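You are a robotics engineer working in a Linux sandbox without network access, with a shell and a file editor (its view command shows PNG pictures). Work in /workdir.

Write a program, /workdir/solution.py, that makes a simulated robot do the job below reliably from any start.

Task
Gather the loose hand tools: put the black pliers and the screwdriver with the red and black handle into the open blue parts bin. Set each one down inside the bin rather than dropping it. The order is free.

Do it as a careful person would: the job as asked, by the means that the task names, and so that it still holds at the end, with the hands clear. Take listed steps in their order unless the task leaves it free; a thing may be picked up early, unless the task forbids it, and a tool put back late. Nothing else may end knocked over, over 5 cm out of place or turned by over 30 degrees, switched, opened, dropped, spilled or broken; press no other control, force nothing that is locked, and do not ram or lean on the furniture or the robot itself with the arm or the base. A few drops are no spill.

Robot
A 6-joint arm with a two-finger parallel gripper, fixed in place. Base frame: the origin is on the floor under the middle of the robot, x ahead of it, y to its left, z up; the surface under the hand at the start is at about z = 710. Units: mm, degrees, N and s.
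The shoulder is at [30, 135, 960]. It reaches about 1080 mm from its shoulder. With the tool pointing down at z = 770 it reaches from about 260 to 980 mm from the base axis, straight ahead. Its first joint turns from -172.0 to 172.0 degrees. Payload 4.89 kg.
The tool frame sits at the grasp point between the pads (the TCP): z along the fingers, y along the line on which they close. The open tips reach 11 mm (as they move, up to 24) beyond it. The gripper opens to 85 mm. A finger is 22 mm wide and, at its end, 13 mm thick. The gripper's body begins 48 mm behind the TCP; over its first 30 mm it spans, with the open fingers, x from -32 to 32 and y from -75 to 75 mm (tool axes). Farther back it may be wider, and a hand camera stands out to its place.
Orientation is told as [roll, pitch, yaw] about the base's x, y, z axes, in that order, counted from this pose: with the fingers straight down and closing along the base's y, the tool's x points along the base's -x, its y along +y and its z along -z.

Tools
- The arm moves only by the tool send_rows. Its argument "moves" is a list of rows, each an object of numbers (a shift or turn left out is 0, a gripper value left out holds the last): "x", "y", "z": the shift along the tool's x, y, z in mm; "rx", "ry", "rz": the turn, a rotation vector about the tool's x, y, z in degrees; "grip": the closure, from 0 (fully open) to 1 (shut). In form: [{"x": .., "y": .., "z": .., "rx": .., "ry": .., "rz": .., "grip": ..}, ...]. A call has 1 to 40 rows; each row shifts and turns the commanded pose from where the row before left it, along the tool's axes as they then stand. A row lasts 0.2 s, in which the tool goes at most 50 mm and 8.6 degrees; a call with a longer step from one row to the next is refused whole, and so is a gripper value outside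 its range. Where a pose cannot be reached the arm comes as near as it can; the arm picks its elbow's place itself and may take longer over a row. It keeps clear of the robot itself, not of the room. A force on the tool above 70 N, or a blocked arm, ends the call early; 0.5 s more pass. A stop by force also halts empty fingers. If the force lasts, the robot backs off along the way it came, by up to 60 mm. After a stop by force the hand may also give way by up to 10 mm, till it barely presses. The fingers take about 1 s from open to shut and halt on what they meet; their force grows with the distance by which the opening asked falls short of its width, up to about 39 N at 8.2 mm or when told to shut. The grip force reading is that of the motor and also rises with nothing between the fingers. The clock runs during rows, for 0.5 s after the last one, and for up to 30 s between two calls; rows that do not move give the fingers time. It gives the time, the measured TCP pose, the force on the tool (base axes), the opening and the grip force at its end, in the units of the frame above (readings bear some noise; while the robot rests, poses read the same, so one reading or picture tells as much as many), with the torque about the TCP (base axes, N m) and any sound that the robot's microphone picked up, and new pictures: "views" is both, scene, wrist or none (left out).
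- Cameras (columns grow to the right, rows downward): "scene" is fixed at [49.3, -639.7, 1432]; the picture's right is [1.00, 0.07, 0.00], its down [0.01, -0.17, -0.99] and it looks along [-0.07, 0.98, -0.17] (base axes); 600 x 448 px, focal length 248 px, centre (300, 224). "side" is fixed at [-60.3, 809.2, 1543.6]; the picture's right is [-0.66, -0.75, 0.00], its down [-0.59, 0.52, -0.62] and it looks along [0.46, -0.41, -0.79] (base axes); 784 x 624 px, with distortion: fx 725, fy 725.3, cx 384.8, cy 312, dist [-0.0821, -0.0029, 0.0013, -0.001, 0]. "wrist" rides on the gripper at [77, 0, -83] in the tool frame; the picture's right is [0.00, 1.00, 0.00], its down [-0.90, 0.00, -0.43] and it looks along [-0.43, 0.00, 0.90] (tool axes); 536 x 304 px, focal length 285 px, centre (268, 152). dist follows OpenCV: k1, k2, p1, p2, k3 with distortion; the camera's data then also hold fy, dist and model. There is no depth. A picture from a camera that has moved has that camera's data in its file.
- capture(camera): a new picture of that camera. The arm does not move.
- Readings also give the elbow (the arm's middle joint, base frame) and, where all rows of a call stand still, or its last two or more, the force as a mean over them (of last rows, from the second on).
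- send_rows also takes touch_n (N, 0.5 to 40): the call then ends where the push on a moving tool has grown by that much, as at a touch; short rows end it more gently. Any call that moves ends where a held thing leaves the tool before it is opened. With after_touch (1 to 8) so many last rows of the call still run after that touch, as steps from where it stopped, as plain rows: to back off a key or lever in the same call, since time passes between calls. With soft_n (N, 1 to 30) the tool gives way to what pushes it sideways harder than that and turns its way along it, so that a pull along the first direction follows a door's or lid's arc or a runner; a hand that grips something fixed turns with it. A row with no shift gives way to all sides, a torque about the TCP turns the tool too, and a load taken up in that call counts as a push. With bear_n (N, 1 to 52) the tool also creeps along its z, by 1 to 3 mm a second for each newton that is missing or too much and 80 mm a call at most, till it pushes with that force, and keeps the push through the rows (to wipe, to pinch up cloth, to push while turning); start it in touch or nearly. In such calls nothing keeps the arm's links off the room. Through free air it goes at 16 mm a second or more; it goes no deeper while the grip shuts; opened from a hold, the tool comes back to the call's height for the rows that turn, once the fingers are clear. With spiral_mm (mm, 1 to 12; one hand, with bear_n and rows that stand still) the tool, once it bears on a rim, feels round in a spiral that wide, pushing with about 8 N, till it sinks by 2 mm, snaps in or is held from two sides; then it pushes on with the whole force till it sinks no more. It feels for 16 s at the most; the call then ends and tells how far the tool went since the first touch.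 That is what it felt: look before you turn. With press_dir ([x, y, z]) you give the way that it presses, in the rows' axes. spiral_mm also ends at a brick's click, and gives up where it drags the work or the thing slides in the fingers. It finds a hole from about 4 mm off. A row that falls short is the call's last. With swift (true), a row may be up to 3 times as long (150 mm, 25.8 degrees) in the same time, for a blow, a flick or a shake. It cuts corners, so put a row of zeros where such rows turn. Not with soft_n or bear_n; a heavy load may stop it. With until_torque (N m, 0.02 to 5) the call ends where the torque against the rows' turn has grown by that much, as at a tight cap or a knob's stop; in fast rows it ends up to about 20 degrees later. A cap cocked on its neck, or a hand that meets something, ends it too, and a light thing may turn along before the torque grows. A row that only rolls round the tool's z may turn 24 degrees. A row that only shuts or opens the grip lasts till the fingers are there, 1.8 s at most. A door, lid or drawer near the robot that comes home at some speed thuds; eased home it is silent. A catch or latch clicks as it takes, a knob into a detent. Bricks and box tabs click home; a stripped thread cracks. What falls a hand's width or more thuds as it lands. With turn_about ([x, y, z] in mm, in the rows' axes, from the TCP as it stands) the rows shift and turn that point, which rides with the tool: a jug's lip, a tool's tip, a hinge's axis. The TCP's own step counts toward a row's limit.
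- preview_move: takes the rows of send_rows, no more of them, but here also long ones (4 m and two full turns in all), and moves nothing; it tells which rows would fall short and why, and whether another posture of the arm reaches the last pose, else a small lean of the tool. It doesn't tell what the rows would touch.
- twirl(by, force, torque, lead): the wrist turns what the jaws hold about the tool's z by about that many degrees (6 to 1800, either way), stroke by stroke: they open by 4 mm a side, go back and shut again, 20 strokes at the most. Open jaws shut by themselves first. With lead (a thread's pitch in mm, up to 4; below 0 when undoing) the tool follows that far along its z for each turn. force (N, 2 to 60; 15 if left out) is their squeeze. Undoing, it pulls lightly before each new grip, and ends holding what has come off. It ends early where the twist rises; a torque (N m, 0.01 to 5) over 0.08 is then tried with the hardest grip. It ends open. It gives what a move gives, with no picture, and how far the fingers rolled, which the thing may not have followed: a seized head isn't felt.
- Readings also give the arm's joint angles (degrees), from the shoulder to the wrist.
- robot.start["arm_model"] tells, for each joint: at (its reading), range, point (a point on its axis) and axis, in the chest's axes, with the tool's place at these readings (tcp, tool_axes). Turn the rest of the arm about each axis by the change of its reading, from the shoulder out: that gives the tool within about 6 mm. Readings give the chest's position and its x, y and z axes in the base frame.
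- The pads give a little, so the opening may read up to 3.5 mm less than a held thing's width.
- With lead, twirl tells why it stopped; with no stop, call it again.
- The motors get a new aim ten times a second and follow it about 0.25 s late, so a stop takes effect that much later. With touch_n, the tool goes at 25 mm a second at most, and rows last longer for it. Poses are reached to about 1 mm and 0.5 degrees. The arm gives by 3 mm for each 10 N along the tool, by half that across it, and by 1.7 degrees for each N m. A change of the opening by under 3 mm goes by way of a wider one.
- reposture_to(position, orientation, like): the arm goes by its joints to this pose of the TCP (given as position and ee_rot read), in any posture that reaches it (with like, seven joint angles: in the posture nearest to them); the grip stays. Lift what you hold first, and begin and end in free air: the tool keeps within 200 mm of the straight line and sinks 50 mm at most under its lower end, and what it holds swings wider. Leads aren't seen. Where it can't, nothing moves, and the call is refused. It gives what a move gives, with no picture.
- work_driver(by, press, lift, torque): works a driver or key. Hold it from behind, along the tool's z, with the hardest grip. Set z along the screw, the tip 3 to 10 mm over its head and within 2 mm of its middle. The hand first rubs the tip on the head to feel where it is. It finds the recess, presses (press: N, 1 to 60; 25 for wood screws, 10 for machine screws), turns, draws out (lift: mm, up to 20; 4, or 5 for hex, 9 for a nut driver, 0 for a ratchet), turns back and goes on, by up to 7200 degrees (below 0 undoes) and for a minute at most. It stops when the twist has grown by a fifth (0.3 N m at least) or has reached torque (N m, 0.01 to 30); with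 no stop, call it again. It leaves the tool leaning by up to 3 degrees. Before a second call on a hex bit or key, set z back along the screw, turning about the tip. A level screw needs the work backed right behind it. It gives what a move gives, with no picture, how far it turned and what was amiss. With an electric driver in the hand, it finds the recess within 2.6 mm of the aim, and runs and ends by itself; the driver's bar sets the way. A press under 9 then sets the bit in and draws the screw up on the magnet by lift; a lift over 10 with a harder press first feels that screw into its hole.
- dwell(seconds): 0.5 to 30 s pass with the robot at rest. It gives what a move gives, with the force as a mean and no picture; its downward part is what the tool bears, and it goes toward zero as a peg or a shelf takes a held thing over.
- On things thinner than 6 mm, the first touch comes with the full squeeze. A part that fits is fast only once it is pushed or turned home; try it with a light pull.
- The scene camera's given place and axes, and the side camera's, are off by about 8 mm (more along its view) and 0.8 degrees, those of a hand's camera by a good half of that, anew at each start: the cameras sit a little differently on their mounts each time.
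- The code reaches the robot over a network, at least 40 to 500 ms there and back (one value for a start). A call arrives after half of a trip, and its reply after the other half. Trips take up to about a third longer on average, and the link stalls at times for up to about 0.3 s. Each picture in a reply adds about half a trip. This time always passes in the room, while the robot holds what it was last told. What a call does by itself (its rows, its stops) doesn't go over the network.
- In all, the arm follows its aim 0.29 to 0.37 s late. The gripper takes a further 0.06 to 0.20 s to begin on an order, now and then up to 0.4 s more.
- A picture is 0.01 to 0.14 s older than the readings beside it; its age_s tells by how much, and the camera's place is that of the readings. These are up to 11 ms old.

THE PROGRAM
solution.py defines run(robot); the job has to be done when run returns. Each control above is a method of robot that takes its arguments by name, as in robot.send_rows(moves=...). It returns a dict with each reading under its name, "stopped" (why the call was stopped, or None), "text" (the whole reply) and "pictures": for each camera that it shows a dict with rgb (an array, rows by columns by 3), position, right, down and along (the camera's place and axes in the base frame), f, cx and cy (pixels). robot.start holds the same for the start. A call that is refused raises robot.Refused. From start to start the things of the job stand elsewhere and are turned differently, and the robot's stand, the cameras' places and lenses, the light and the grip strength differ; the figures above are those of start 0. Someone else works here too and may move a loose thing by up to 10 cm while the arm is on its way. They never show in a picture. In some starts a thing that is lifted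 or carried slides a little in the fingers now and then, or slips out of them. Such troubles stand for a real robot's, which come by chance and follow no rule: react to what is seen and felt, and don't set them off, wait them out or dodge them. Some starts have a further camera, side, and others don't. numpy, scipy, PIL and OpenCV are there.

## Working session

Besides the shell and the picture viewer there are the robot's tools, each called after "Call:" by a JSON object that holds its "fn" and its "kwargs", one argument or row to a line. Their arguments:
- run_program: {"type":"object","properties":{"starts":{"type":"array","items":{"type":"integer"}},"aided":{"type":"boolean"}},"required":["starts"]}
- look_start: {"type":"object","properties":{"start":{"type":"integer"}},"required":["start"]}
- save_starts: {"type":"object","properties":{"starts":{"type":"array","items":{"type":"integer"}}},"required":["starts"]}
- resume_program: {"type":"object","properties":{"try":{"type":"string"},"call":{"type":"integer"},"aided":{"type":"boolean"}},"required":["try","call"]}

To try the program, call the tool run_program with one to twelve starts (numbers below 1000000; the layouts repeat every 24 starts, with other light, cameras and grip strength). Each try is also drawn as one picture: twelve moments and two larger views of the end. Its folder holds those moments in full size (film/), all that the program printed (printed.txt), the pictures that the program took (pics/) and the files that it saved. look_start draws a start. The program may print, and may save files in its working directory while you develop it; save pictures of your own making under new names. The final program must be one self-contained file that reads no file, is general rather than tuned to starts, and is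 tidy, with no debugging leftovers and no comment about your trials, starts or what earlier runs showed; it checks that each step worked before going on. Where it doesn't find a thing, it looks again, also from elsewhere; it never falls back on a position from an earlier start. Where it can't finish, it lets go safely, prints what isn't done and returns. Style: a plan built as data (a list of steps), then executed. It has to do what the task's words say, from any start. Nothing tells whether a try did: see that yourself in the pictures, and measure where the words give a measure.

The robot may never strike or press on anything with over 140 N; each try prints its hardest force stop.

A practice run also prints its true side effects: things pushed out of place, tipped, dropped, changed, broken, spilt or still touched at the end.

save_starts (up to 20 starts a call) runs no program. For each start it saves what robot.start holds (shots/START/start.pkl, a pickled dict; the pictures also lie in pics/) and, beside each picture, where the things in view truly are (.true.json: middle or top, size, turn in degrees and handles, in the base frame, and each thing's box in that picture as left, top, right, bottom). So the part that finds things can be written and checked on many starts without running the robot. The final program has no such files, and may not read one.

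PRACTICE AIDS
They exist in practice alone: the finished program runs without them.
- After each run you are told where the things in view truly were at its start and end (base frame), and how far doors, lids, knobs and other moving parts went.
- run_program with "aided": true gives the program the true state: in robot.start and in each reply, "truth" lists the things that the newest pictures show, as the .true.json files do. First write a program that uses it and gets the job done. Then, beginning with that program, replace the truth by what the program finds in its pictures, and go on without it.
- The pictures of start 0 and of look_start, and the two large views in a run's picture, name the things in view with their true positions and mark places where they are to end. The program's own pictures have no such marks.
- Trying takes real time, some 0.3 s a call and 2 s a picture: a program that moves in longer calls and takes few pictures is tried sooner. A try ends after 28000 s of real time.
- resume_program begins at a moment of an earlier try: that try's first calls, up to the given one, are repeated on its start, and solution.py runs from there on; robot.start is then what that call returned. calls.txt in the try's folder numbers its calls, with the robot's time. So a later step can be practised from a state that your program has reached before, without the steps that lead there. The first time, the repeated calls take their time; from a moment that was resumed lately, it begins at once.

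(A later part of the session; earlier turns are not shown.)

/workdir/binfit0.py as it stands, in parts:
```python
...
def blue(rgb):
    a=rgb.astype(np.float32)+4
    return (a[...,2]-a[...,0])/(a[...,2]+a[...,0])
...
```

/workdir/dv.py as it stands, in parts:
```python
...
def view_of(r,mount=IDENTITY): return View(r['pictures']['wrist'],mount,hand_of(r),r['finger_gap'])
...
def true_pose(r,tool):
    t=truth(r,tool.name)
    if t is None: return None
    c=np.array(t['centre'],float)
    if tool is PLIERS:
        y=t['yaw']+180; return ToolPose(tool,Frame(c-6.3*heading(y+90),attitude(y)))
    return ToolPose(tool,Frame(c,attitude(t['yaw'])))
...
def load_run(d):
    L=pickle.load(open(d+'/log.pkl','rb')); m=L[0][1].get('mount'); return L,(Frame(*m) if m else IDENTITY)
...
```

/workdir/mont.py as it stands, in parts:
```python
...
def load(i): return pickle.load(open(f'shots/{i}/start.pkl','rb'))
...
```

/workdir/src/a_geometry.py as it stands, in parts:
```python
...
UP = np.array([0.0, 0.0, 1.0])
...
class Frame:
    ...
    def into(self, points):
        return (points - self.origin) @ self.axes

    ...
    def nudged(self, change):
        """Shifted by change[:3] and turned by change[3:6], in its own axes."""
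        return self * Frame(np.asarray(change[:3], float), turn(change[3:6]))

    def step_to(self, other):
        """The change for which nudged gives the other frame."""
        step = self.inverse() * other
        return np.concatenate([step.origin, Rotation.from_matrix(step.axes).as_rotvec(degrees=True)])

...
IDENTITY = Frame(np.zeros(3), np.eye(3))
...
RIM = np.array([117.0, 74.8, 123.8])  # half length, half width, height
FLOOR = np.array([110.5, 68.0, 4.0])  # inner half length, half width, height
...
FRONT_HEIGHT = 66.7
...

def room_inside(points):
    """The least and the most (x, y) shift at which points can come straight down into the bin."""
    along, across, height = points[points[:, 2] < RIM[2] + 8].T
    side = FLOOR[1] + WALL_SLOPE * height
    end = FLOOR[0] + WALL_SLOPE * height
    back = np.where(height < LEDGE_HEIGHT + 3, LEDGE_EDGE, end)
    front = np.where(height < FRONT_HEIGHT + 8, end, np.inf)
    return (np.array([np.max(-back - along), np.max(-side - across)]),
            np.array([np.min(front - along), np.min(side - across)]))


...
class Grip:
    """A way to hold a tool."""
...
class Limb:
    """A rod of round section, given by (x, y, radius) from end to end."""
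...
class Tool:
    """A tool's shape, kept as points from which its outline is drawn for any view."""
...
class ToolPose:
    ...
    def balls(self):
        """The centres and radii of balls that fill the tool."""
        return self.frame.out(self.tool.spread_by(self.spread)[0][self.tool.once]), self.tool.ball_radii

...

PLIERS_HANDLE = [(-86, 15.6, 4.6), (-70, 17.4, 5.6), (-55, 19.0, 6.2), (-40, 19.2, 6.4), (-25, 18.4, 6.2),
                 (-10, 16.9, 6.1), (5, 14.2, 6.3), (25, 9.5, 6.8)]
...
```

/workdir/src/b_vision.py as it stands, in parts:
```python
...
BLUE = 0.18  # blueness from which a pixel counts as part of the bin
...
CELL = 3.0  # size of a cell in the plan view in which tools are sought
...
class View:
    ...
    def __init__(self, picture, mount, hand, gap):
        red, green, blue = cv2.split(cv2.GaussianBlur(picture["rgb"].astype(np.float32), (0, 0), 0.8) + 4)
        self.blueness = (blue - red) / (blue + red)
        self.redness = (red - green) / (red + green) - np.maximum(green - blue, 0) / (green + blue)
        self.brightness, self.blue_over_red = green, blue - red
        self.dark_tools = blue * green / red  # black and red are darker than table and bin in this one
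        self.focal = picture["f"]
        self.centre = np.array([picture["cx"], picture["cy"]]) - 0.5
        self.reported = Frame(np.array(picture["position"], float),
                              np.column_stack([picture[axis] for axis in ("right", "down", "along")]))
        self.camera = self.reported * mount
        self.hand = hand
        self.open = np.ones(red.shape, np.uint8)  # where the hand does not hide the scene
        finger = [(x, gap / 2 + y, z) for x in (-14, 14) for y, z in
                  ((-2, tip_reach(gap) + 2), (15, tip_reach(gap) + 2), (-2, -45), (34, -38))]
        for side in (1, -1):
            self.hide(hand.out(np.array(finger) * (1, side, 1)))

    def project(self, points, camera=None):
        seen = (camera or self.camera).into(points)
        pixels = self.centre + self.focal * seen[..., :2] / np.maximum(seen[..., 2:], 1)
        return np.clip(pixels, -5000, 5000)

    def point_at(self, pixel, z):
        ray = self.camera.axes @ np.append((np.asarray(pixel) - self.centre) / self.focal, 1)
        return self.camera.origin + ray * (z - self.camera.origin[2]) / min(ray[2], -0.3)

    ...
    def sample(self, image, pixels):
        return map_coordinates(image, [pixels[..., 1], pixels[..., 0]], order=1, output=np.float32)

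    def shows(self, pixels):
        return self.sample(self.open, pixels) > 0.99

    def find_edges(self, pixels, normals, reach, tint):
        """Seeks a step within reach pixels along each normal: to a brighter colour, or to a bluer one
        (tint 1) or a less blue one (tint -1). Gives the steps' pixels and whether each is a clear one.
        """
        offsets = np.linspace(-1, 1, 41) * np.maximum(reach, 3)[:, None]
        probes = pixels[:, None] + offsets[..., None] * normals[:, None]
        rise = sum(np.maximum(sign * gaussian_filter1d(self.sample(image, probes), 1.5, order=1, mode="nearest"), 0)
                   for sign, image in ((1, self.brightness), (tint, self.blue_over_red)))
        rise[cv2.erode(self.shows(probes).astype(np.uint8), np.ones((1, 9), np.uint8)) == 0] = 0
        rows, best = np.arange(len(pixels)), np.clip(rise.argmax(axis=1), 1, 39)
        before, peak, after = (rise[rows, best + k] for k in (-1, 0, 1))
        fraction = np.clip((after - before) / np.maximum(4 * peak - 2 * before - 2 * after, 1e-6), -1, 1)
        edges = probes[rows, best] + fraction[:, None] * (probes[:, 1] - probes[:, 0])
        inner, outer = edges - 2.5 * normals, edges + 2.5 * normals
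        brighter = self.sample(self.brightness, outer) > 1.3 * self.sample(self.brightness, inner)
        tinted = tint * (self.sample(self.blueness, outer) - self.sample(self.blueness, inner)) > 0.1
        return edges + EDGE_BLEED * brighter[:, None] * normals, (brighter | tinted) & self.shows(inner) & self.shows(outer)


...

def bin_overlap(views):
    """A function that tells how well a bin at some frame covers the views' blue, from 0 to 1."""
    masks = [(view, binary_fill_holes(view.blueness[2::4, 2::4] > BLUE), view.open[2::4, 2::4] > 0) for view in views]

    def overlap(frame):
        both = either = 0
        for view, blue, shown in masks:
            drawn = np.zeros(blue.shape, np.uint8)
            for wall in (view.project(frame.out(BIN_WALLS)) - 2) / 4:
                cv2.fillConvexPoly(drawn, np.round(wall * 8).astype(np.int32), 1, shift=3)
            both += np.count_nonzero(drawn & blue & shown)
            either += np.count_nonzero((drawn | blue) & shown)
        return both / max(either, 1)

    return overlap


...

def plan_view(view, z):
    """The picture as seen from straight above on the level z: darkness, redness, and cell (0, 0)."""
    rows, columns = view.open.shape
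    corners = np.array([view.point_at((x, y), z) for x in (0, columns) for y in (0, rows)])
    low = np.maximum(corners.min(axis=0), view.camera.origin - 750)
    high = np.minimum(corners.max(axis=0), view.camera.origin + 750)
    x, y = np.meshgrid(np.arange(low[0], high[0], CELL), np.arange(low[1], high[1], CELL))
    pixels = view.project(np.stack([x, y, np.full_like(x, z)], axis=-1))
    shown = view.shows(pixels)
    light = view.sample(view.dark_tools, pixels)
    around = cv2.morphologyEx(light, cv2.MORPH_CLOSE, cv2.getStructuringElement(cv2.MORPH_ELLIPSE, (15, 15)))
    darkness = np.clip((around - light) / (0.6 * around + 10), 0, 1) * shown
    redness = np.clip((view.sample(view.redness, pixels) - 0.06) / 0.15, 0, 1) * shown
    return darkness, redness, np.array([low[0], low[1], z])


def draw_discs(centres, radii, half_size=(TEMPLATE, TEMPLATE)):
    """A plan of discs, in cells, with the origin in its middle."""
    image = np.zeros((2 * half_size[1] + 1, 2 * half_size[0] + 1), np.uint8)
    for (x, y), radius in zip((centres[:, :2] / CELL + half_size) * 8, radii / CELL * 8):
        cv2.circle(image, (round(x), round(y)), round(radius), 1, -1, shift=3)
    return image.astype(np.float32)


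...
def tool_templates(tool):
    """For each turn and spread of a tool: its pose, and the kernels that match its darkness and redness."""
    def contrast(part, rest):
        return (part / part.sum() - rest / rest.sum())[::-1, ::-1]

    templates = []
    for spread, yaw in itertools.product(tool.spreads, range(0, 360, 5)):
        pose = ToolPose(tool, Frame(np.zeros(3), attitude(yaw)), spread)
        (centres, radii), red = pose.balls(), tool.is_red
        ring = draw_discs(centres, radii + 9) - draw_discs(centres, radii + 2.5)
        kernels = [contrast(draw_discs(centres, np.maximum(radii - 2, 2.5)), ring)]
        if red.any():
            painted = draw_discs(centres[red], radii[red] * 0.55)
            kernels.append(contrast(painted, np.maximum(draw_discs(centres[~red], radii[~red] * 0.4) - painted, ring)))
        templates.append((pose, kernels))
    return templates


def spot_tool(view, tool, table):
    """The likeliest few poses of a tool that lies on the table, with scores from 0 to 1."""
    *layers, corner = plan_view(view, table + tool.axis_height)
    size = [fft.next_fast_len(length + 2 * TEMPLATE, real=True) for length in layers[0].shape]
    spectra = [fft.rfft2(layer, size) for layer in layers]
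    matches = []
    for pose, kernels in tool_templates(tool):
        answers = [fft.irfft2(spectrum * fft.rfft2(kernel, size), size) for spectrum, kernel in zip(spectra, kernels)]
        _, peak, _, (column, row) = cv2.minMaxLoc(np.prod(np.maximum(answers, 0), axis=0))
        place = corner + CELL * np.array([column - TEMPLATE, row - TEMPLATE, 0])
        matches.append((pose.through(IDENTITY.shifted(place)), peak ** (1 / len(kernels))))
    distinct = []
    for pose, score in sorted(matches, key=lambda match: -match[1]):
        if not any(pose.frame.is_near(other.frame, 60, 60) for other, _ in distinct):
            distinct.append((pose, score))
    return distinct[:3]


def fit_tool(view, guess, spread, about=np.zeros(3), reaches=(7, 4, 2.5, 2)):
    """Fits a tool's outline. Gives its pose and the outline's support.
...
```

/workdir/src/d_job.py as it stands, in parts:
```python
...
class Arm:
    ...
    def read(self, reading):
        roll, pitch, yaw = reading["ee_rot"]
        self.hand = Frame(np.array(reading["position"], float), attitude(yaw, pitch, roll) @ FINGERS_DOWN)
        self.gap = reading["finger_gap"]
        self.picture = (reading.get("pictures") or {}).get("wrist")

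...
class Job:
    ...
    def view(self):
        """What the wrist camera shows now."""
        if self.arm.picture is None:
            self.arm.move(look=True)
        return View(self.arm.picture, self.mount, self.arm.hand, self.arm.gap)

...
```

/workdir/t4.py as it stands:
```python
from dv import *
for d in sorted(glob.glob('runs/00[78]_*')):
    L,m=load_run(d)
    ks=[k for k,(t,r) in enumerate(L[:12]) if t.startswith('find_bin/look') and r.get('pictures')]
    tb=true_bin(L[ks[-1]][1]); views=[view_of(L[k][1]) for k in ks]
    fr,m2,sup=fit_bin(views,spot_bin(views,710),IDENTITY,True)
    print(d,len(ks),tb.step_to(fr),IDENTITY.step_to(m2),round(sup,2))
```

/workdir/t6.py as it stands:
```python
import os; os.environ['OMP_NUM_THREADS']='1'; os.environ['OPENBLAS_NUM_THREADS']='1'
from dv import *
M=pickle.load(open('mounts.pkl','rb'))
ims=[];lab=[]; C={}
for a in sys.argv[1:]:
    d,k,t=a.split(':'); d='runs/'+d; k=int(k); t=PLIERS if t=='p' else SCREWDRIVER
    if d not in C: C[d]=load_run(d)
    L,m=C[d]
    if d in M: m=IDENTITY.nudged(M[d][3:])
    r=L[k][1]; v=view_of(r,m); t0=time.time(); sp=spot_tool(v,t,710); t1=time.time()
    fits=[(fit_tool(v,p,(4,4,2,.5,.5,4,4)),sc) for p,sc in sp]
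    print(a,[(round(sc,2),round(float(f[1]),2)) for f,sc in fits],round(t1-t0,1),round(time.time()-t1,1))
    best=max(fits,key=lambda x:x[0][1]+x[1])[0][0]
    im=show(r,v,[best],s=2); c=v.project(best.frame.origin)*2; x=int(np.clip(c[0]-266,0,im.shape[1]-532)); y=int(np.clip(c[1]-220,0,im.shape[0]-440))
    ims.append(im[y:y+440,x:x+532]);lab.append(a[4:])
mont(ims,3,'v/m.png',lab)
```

View /workdir/v/m.png

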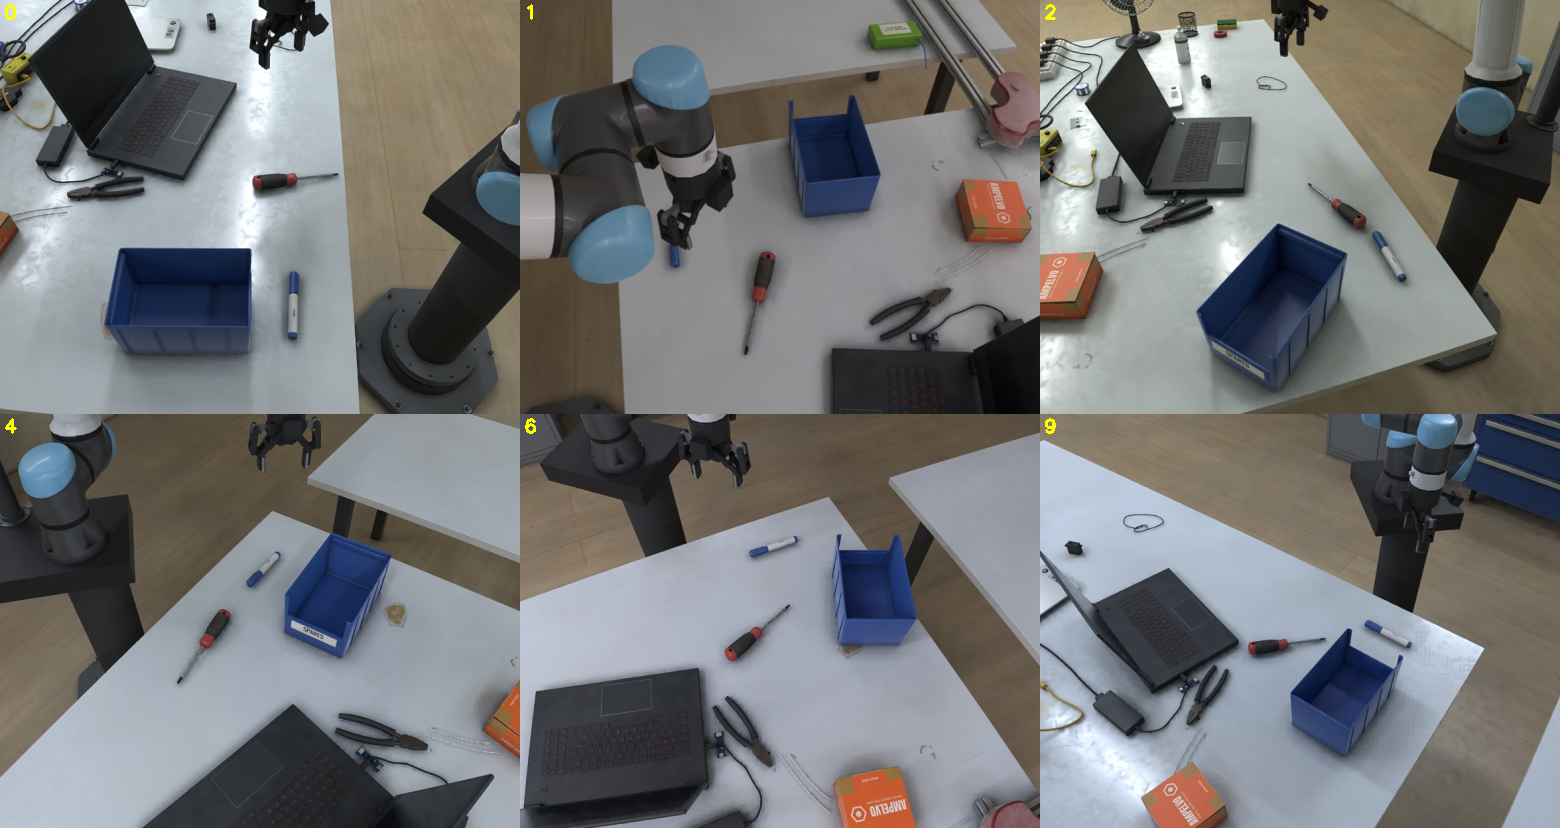

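```bash
cd /workdir && python - <<'EOF'
def sub(s,a,b):
    assert s.count(a)==1,(s.count(a),a)
    return s.replace(a,b)
def between(s,a,b,new):
    i=s.index(a); j=s.index(b,i) if b else len(s)
    return s[:i]+new+s[j:]
p='src/a_geometry.py'; s=open(p).read()
s=between(s,'PLIERS_HANDLE = ',None,'''PLIERS_HANDLE = [(-86, 15.9, 4.9), (-70, 17.6, 6.1), (-55, 19.1, 6.7), (-40, 19.4, 6.7), (-25, 18.6, 6.6),
                 (-10, 17.0, 6.3), (5, 14.4, 6.4), (25, 9.2, 7.4)]
PLIERS = Tool(
    "pliers", axis_height=7, tip_clearance=1.3, pivot=44.3, spreads=(0, 9, 18, 27),
    limbs=[Limb(PLIERS_HANDLE, 1.5, 1), Limb([(x, -y, radius) for x, y, radius in PLIERS_HANDLE], 1.5, -1),
           Limb([(31, 0, 10.0), (44, 0, 12.9), (56, 0, 12.3), (68, 0, 9.7), (86, 0, 4.3)], 3)],
    grips=[Grip((-14, 17.4), -6, 13, 20, 0), Grip((-14, -17.4), 6, 13, 20, 0),
           Grip((-14, 17.4), 174, 13, 20, 1), Grip((-14, -17.4), -174, 13, 20, 1),
           Grip((-4, 0), 0, 47, 58, 3), Grip((-4, 0), 180, 47, 58, 4)])
SCREWDRIVER = Tool(
    "screwdriver", axis_height=15.5, tip_clearance=3.5, red=[(-102, -86), (-20, 1)], shiny=[(1, 87)],
    limbs=[Limb([(-101.2, 0, 15.6), (-86, 0, 16.5), (-70, 0, 16.4), (-50, 0, 16.1), (-35, 0, 14.4), (-23, 0, 11.8),
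                 (-14, 0, 12.3), (0.8, 0, 12.0)], 7),
           Limb([(2, 0, 3.0), (102, 0, 3.0)], 2.5)],
    grips=[Grip((-48, 0), 180, 32, 48, 0), Grip((-48, 0), 0, 32, 48, 4),
           Grip((-32, 0), 180, 29, 46, 5), Grip((-64, 0), 180, 33, 48, 6),
           Grip((-32, 0), 0, 29, 46, 8), Grip((-64, 0), 0, 33, 48, 9)])


def lies_in_bin(pose):
    """Whether a tool, given in the bin's frame, lies low down between the walls."""
    centres, _ = pose.balls()
    return bool((np.abs(centres[:, :2]) < RIM[:2]).all() and centres[:, 2].max() < FRONT_HEIGHT)
''')
s=sub(s,'''def room_inside(points):''','''def over_bin(points, margin=0):
    """Which points, given in the bin's frame, are within its footprint."""
    return (np.abs(points[..., :2]) < RIM[:2] + margin).all(axis=-1)


def room_inside(points):''')
s=sub(s,'return bool((np.abs(centres[:, :2]) < RIM[:2]).all() and','return bool(over_bin(centres).all() and')
open(p,'w').write(s)

p='src/b_vision.py'; s=open(p).read()
s=sub(s,'def bin_overlap(views):\n    """A function that tells how well a bin at some frame covers the views\' blue, from 0 to 1."""',
 'def bin_overlap(views, slack=1):\n    """A function that tells how well a bin at some frame covers the views\' blue, from 0 to 1.\n\n    So many cells of 4 by 4 pixels as slack tells count as covered in any case.\n    """')
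s=sub(s,'return both / max(either, 1)','return (both + slack) / (either + slack)')
s=between(s,'def plan_view','def draw_discs','''def plan_view(view, z, bin_frame):
    """The picture as seen from straight above on the level z: what stands out, what is red, and cell (0, 0).

    On the table a tool stands out by being dark, in the bin by not being blue.
    """
    rows, columns = view.open.shape
    corners = np.array([view.point_at((x, y), z) for x in (0, columns) for y in (0, rows)])
    low = np.maximum(corners.min(axis=0), view.camera.origin - 750)
    high = np.minimum(corners.max(axis=0), view.camera.origin + 750)
    x, y = np.meshgrid(np.arange(low[0], high[0], CELL), np.arange(low[1], high[1], CELL))
    cells = np.stack([x, y, np.full_like(x, z)], axis=-1)
    pixels = view.project(cells)
    shown = view.shows(pixels)
    light, blueness = view.sample(view.dark_tools, pixels), view.sample(view.blueness, pixels)
    around = cv2.morphologyEx(light, cv2.MORPH_CLOSE, cv2.getStructuringElement(cv2.MORPH_ELLIPSE, (15, 15)))
    salience = (around - light) / (0.6 * around + 10)
    inside = over_bin(bin_frame.into(cells)) & shown
    if inside.any():
        salience[inside] = 1.7 - 2 * blueness[inside] / max(np.percentile(blueness[inside], 60), BLUE)
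    redness = (view.sample(view.redness, pixels) - 0.06) / 0.15
    return np.clip(salience, 0, 1) * shown, np.clip(redness, 0, 1) * shown, np.array([low[0], low[1], z])


''')
s=sub(s,'''def spot_tool(view, tool, table):
    """The likeliest few poses of a tool that lies on the table, with scores from 0 to 1."""
    *layers, corner = plan_view(view, table + tool.axis_height)''','''def spot_tool(view, tool, bin_frame):
    """The likeliest few poses of a tool that lies on the table or in the bin, with scores from 0 to 1."""
    *layers, corner = plan_view(view, bin_frame.origin[2] + tool.axis_height, bin_frame)''')
s=sub(s,'''        matches.append((pose''','''        place += FLOOR[2] * UP * over_bin(bin_frame.into(place))
        matches.append((pose''')
s=s.replace('match its darkness and redness','match the layers of a plan view')
open(p,'w').write(s)
EOF
sed -i 's/sp=spot_tool(v,t,710)/tb=[b for b in (true_bin(x[1]) for x in L[:k+1]) if b][-1]; sp=spot_tool(v,t,tb)/; s/C={}/C={}; show_=len(sys.argv)<14/' t6.py
python t6.py 008_start5:56:p 008_start5:77:s 008_start5:84:s 008_start5:77:p 008_start1:177:p 008_start1:177:s 008_start5:29:p 008_start8:36:p 008_start5:29:s 008_start7:6:p 008_start7:9:p 008_start18:98:p
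```

```text
008_start5:56:p [(0.66, 0.61), (0.41, 0.32), (0.36, 0.31)] 2.1 0.8
008_start5:77:s [(0.56, 0.78), (0.53, 0.55), (0.5, 0.46)] 0.7 0.8
008_start5:84:s [(0.72, 0.76), (0.67, 0.56), (0.44, 0.17)] 0.7 0.9
008_start5:77:p [(0.69, 0.58), (0.43, 0.34), (0.4, 0.31)] 0.8 0.8
008_start1:177:p [(0.77, 0.59), (0.45, 0.3), (0.37, 0.43)] 0.8 0.8
008_start1:177:s [(0.81, 0.91), (0.72, 0.39), (0.39, 0.24)] 0.4 1.0
008_start5:29:p [(0.91, 0.72), (0.48, 0.4), (0.37, 0.21)] 1.2 1.1
008_start8:36:p [(0.96, 0.56), (0.52, 0.28), (0.39, 0.2)] 1.0 0.8
008_start5:29:s [(0.63, 0.95), (0.62, 0.35), (0.33, 0.18)] 0.4 0.7
008_start7:6:p [(0.74, 0.84), (0.4, 0.35), (0.4, 0.84)] 1.2 0.8
008_start7:9:p [(0.8, 0.87), (0.42, 0.65), (0.39, 0.32)] 1.3 0.7
008_start18:98:p [(0.91, 0.79), (0.47, 0.63), (0.38, 0.24)] 0.9 0.8
```

View /workdir/v/m.png

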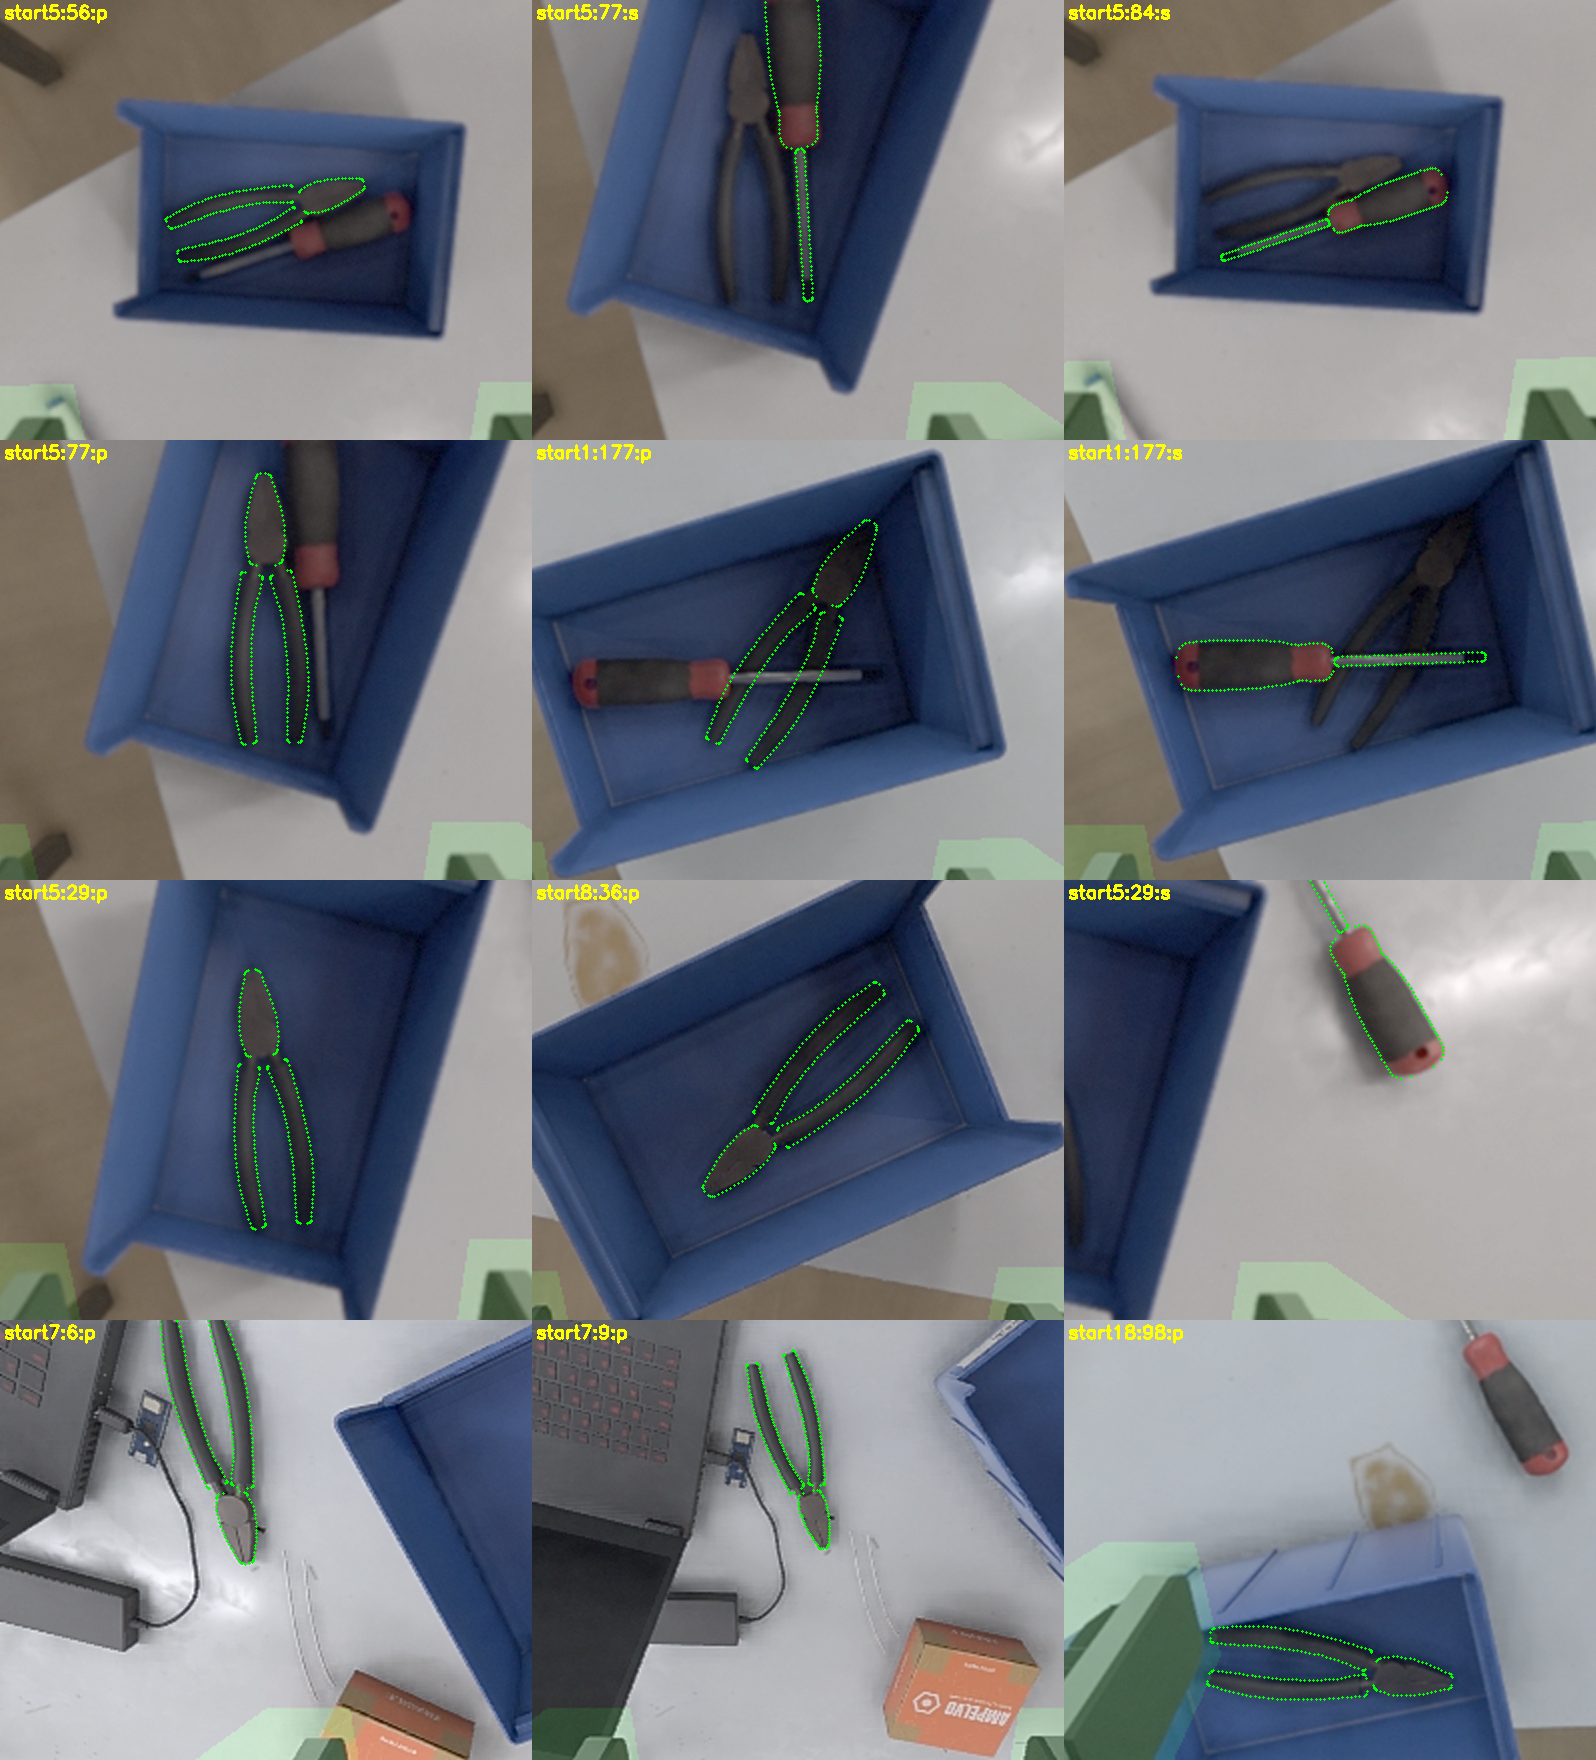

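```bash
cd /workdir && cat > t7.py <<'EOF'
from dv import *
M=pickle.load(open('mounts.pkl','rb'))
cases='008_start5:56:p 008_start5:84:s 008_start5:77:p 008_start1:177:p 008_start1:177:s 008_start5:29:p 008_start8:36:p 008_start18:98:p 008_start5:26:p 008_start5:22:p 008_start1:161:s 008_start18:60:s 008_start18:116:s 008_start8:80:s 008_start7:17:p 008_start7:9:p 008_start8:73:s 008_start8:77:s 008_start8:79:s'.split()
C={};S=[]
for a in cases:
    d,k,t=a.split(':'); d='runs/'+d; t=PLIERS if t=='p' else SCREWDRIVER
    if d not in C: C[d]=load_run(d)[0]
    r=C[d][int(k)][1]; S.append((a,view_of(r,IDENTITY.nudged(M[d][3:])),true_pose(r,t),r))
for name,f in (('lin',lambda v:v.blue_over_red),('r100',lambda v:100*v.blueness),('r200',lambda v:200*v.blueness)):
    out=[]
    for a,v,tp,r in S:
        o=v.blue_over_red; v.blue_over_red=f(v)
        p,s=fit_tool(v,tp,(4,4,3,3,3,4,4)); v.blue_over_red=o
        e=tp.frame.step_to(p.frame); out.append(f'{s:.2f}/{e[2]:.0f}/{e[4]:.0f}')
    print(name,' '.join(out))
EOF
python t7.py
```

```text
lin 0.63/10/2 0.77/-0/-0 0.62/7/-5 0.59/16/-1 0.92/2/-4 0.72/3/2 0.56/8/2 0.85/9/-3 0.78/-1/-3 0.89/-0/-3 0.83/9/-0 0.48/7/3 0.86/4/-3 0.64/2/2 0.91/-1/-2 0.87/3/0 0.95/-0/1 0.99/-1/2 0.85/1/-0
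r100 0.76/-4/-9 0.71/5/6 0.79/-4/-13 0.82/-4/-12 0.86/2/-6 0.81/-4/-14 0.91/1/-7 0.76/-10/-0 0.84/-0/-1 0.88/-0/-3 0.82/13/-3 0.52/7/3 0.88/8/-5 0.67/4/2 0.91/-1/-2 0.87/3/0 0.95/-1/1 0.97/-1/2 0.82/1/-0
r200 0.79/-5/-9 0.75/2/9 0.80/-4/-13 0.79/-5/-12 0.74/1/-5 0.77/-4/-14 0.91/1/-7 0.74/-7/-6 0.79/-1/-1 0.89/0/-3 0.85/13/-3 0.50/7/3 0.88/8/-5 0.67/4/2 0.91/-1/-2 0.88/3/0 0.96/-1/1 0.99/-2/2 0.85/0/1
```

```bash
cd /workdir && cat > ed.py <<'EOF'
def sub(s,a,b):
    assert s.count(a)==1,(s.count(a),a)
    return s.replace(a,b)
def between(s,a,b,new):
    i=s.index(a); j=s.index(b,i) if b else len(s)
    return s[:i]+new+s[j:]
EOF
python - <<'EOF'
from ed import *
p='src/b_vision.py'; s=open(p).read()
s=sub(s,'self.brightness, self.blue_over_red = green, blue - red','self.brightness = green')
s=sub(s,'''        rise = sum(np.maximum(sign * gaussian_filter1d(self.sample(image, probes), 1.5, order=1, mode="nearest"), 0)
                   for sign, image in ((1, self.brightness), (tint, self.blue_over_red)))''','''        profiles = [self.sample(self.brightness, probes), 100 * tint * self.sample(self.blueness, probes)]
        rise = np.maximum(gaussian_filter1d(profiles, 1.5, order=1, mode="nearest"), 0).sum(axis=0)''')
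open(p,'w').write(s)
EOF
cp mounts.pkl mounts0.pkl; python cal.py | head -1; cp mounts0.pkl mounts.pkl; python t4.py
```

```text
[117.16  74.91 123.68  66.35 117.07 123.52  -0.21]
runs/007_start0 5 [-0.2 -0.7 -2.7  0.   0.  -0.3] [ 4.3 -3.5  0.8 -0.1  0.2  0.1] 1.0
runs/007_start3 5 [ 0.   0.4  0.8  0.   0.  -0.4] [-0.5 -0.1 -7.8 -0.2  0.3 -0.1] 1.0
runs/008_start1 6 [ 0.7 -0.7 -0.9  0.   0.   0.3] [-3.1 -4.5 -2.7  0.3  0.2  0.2] 0.99
runs/008_start10 6 [-0.4 -0.2  0.1  0.   0.   0.6] [ 1.7 -1.5 -3.3  0.5  0.4 -0.1] 0.99
runs/008_start18 6 [-0.1  0.7 -1.1  0.   0.   0.2] [ 3.7 -1.5  7.1 -0.2  0.4  0.2] 0.98
runs/008_start5 6 [-0.  -0.2 -1.7  0.   0.  -0.2] [ 4.5 -2.5  1.1 -0.1 -0.3  0.2] 0.99
runs/008_start7 6 [ 0.7  0.6 -0.   0.   0.  -0.4] [-1.4 -3.  -5.2 -0.  -0.1  0.2] 1.0
runs/008_start8 6 [ 0.  -1.5 -0.   0.   0.   0.1] [-1.  -0.6  8.8  0.3  0.3  0.4] 1.0
```

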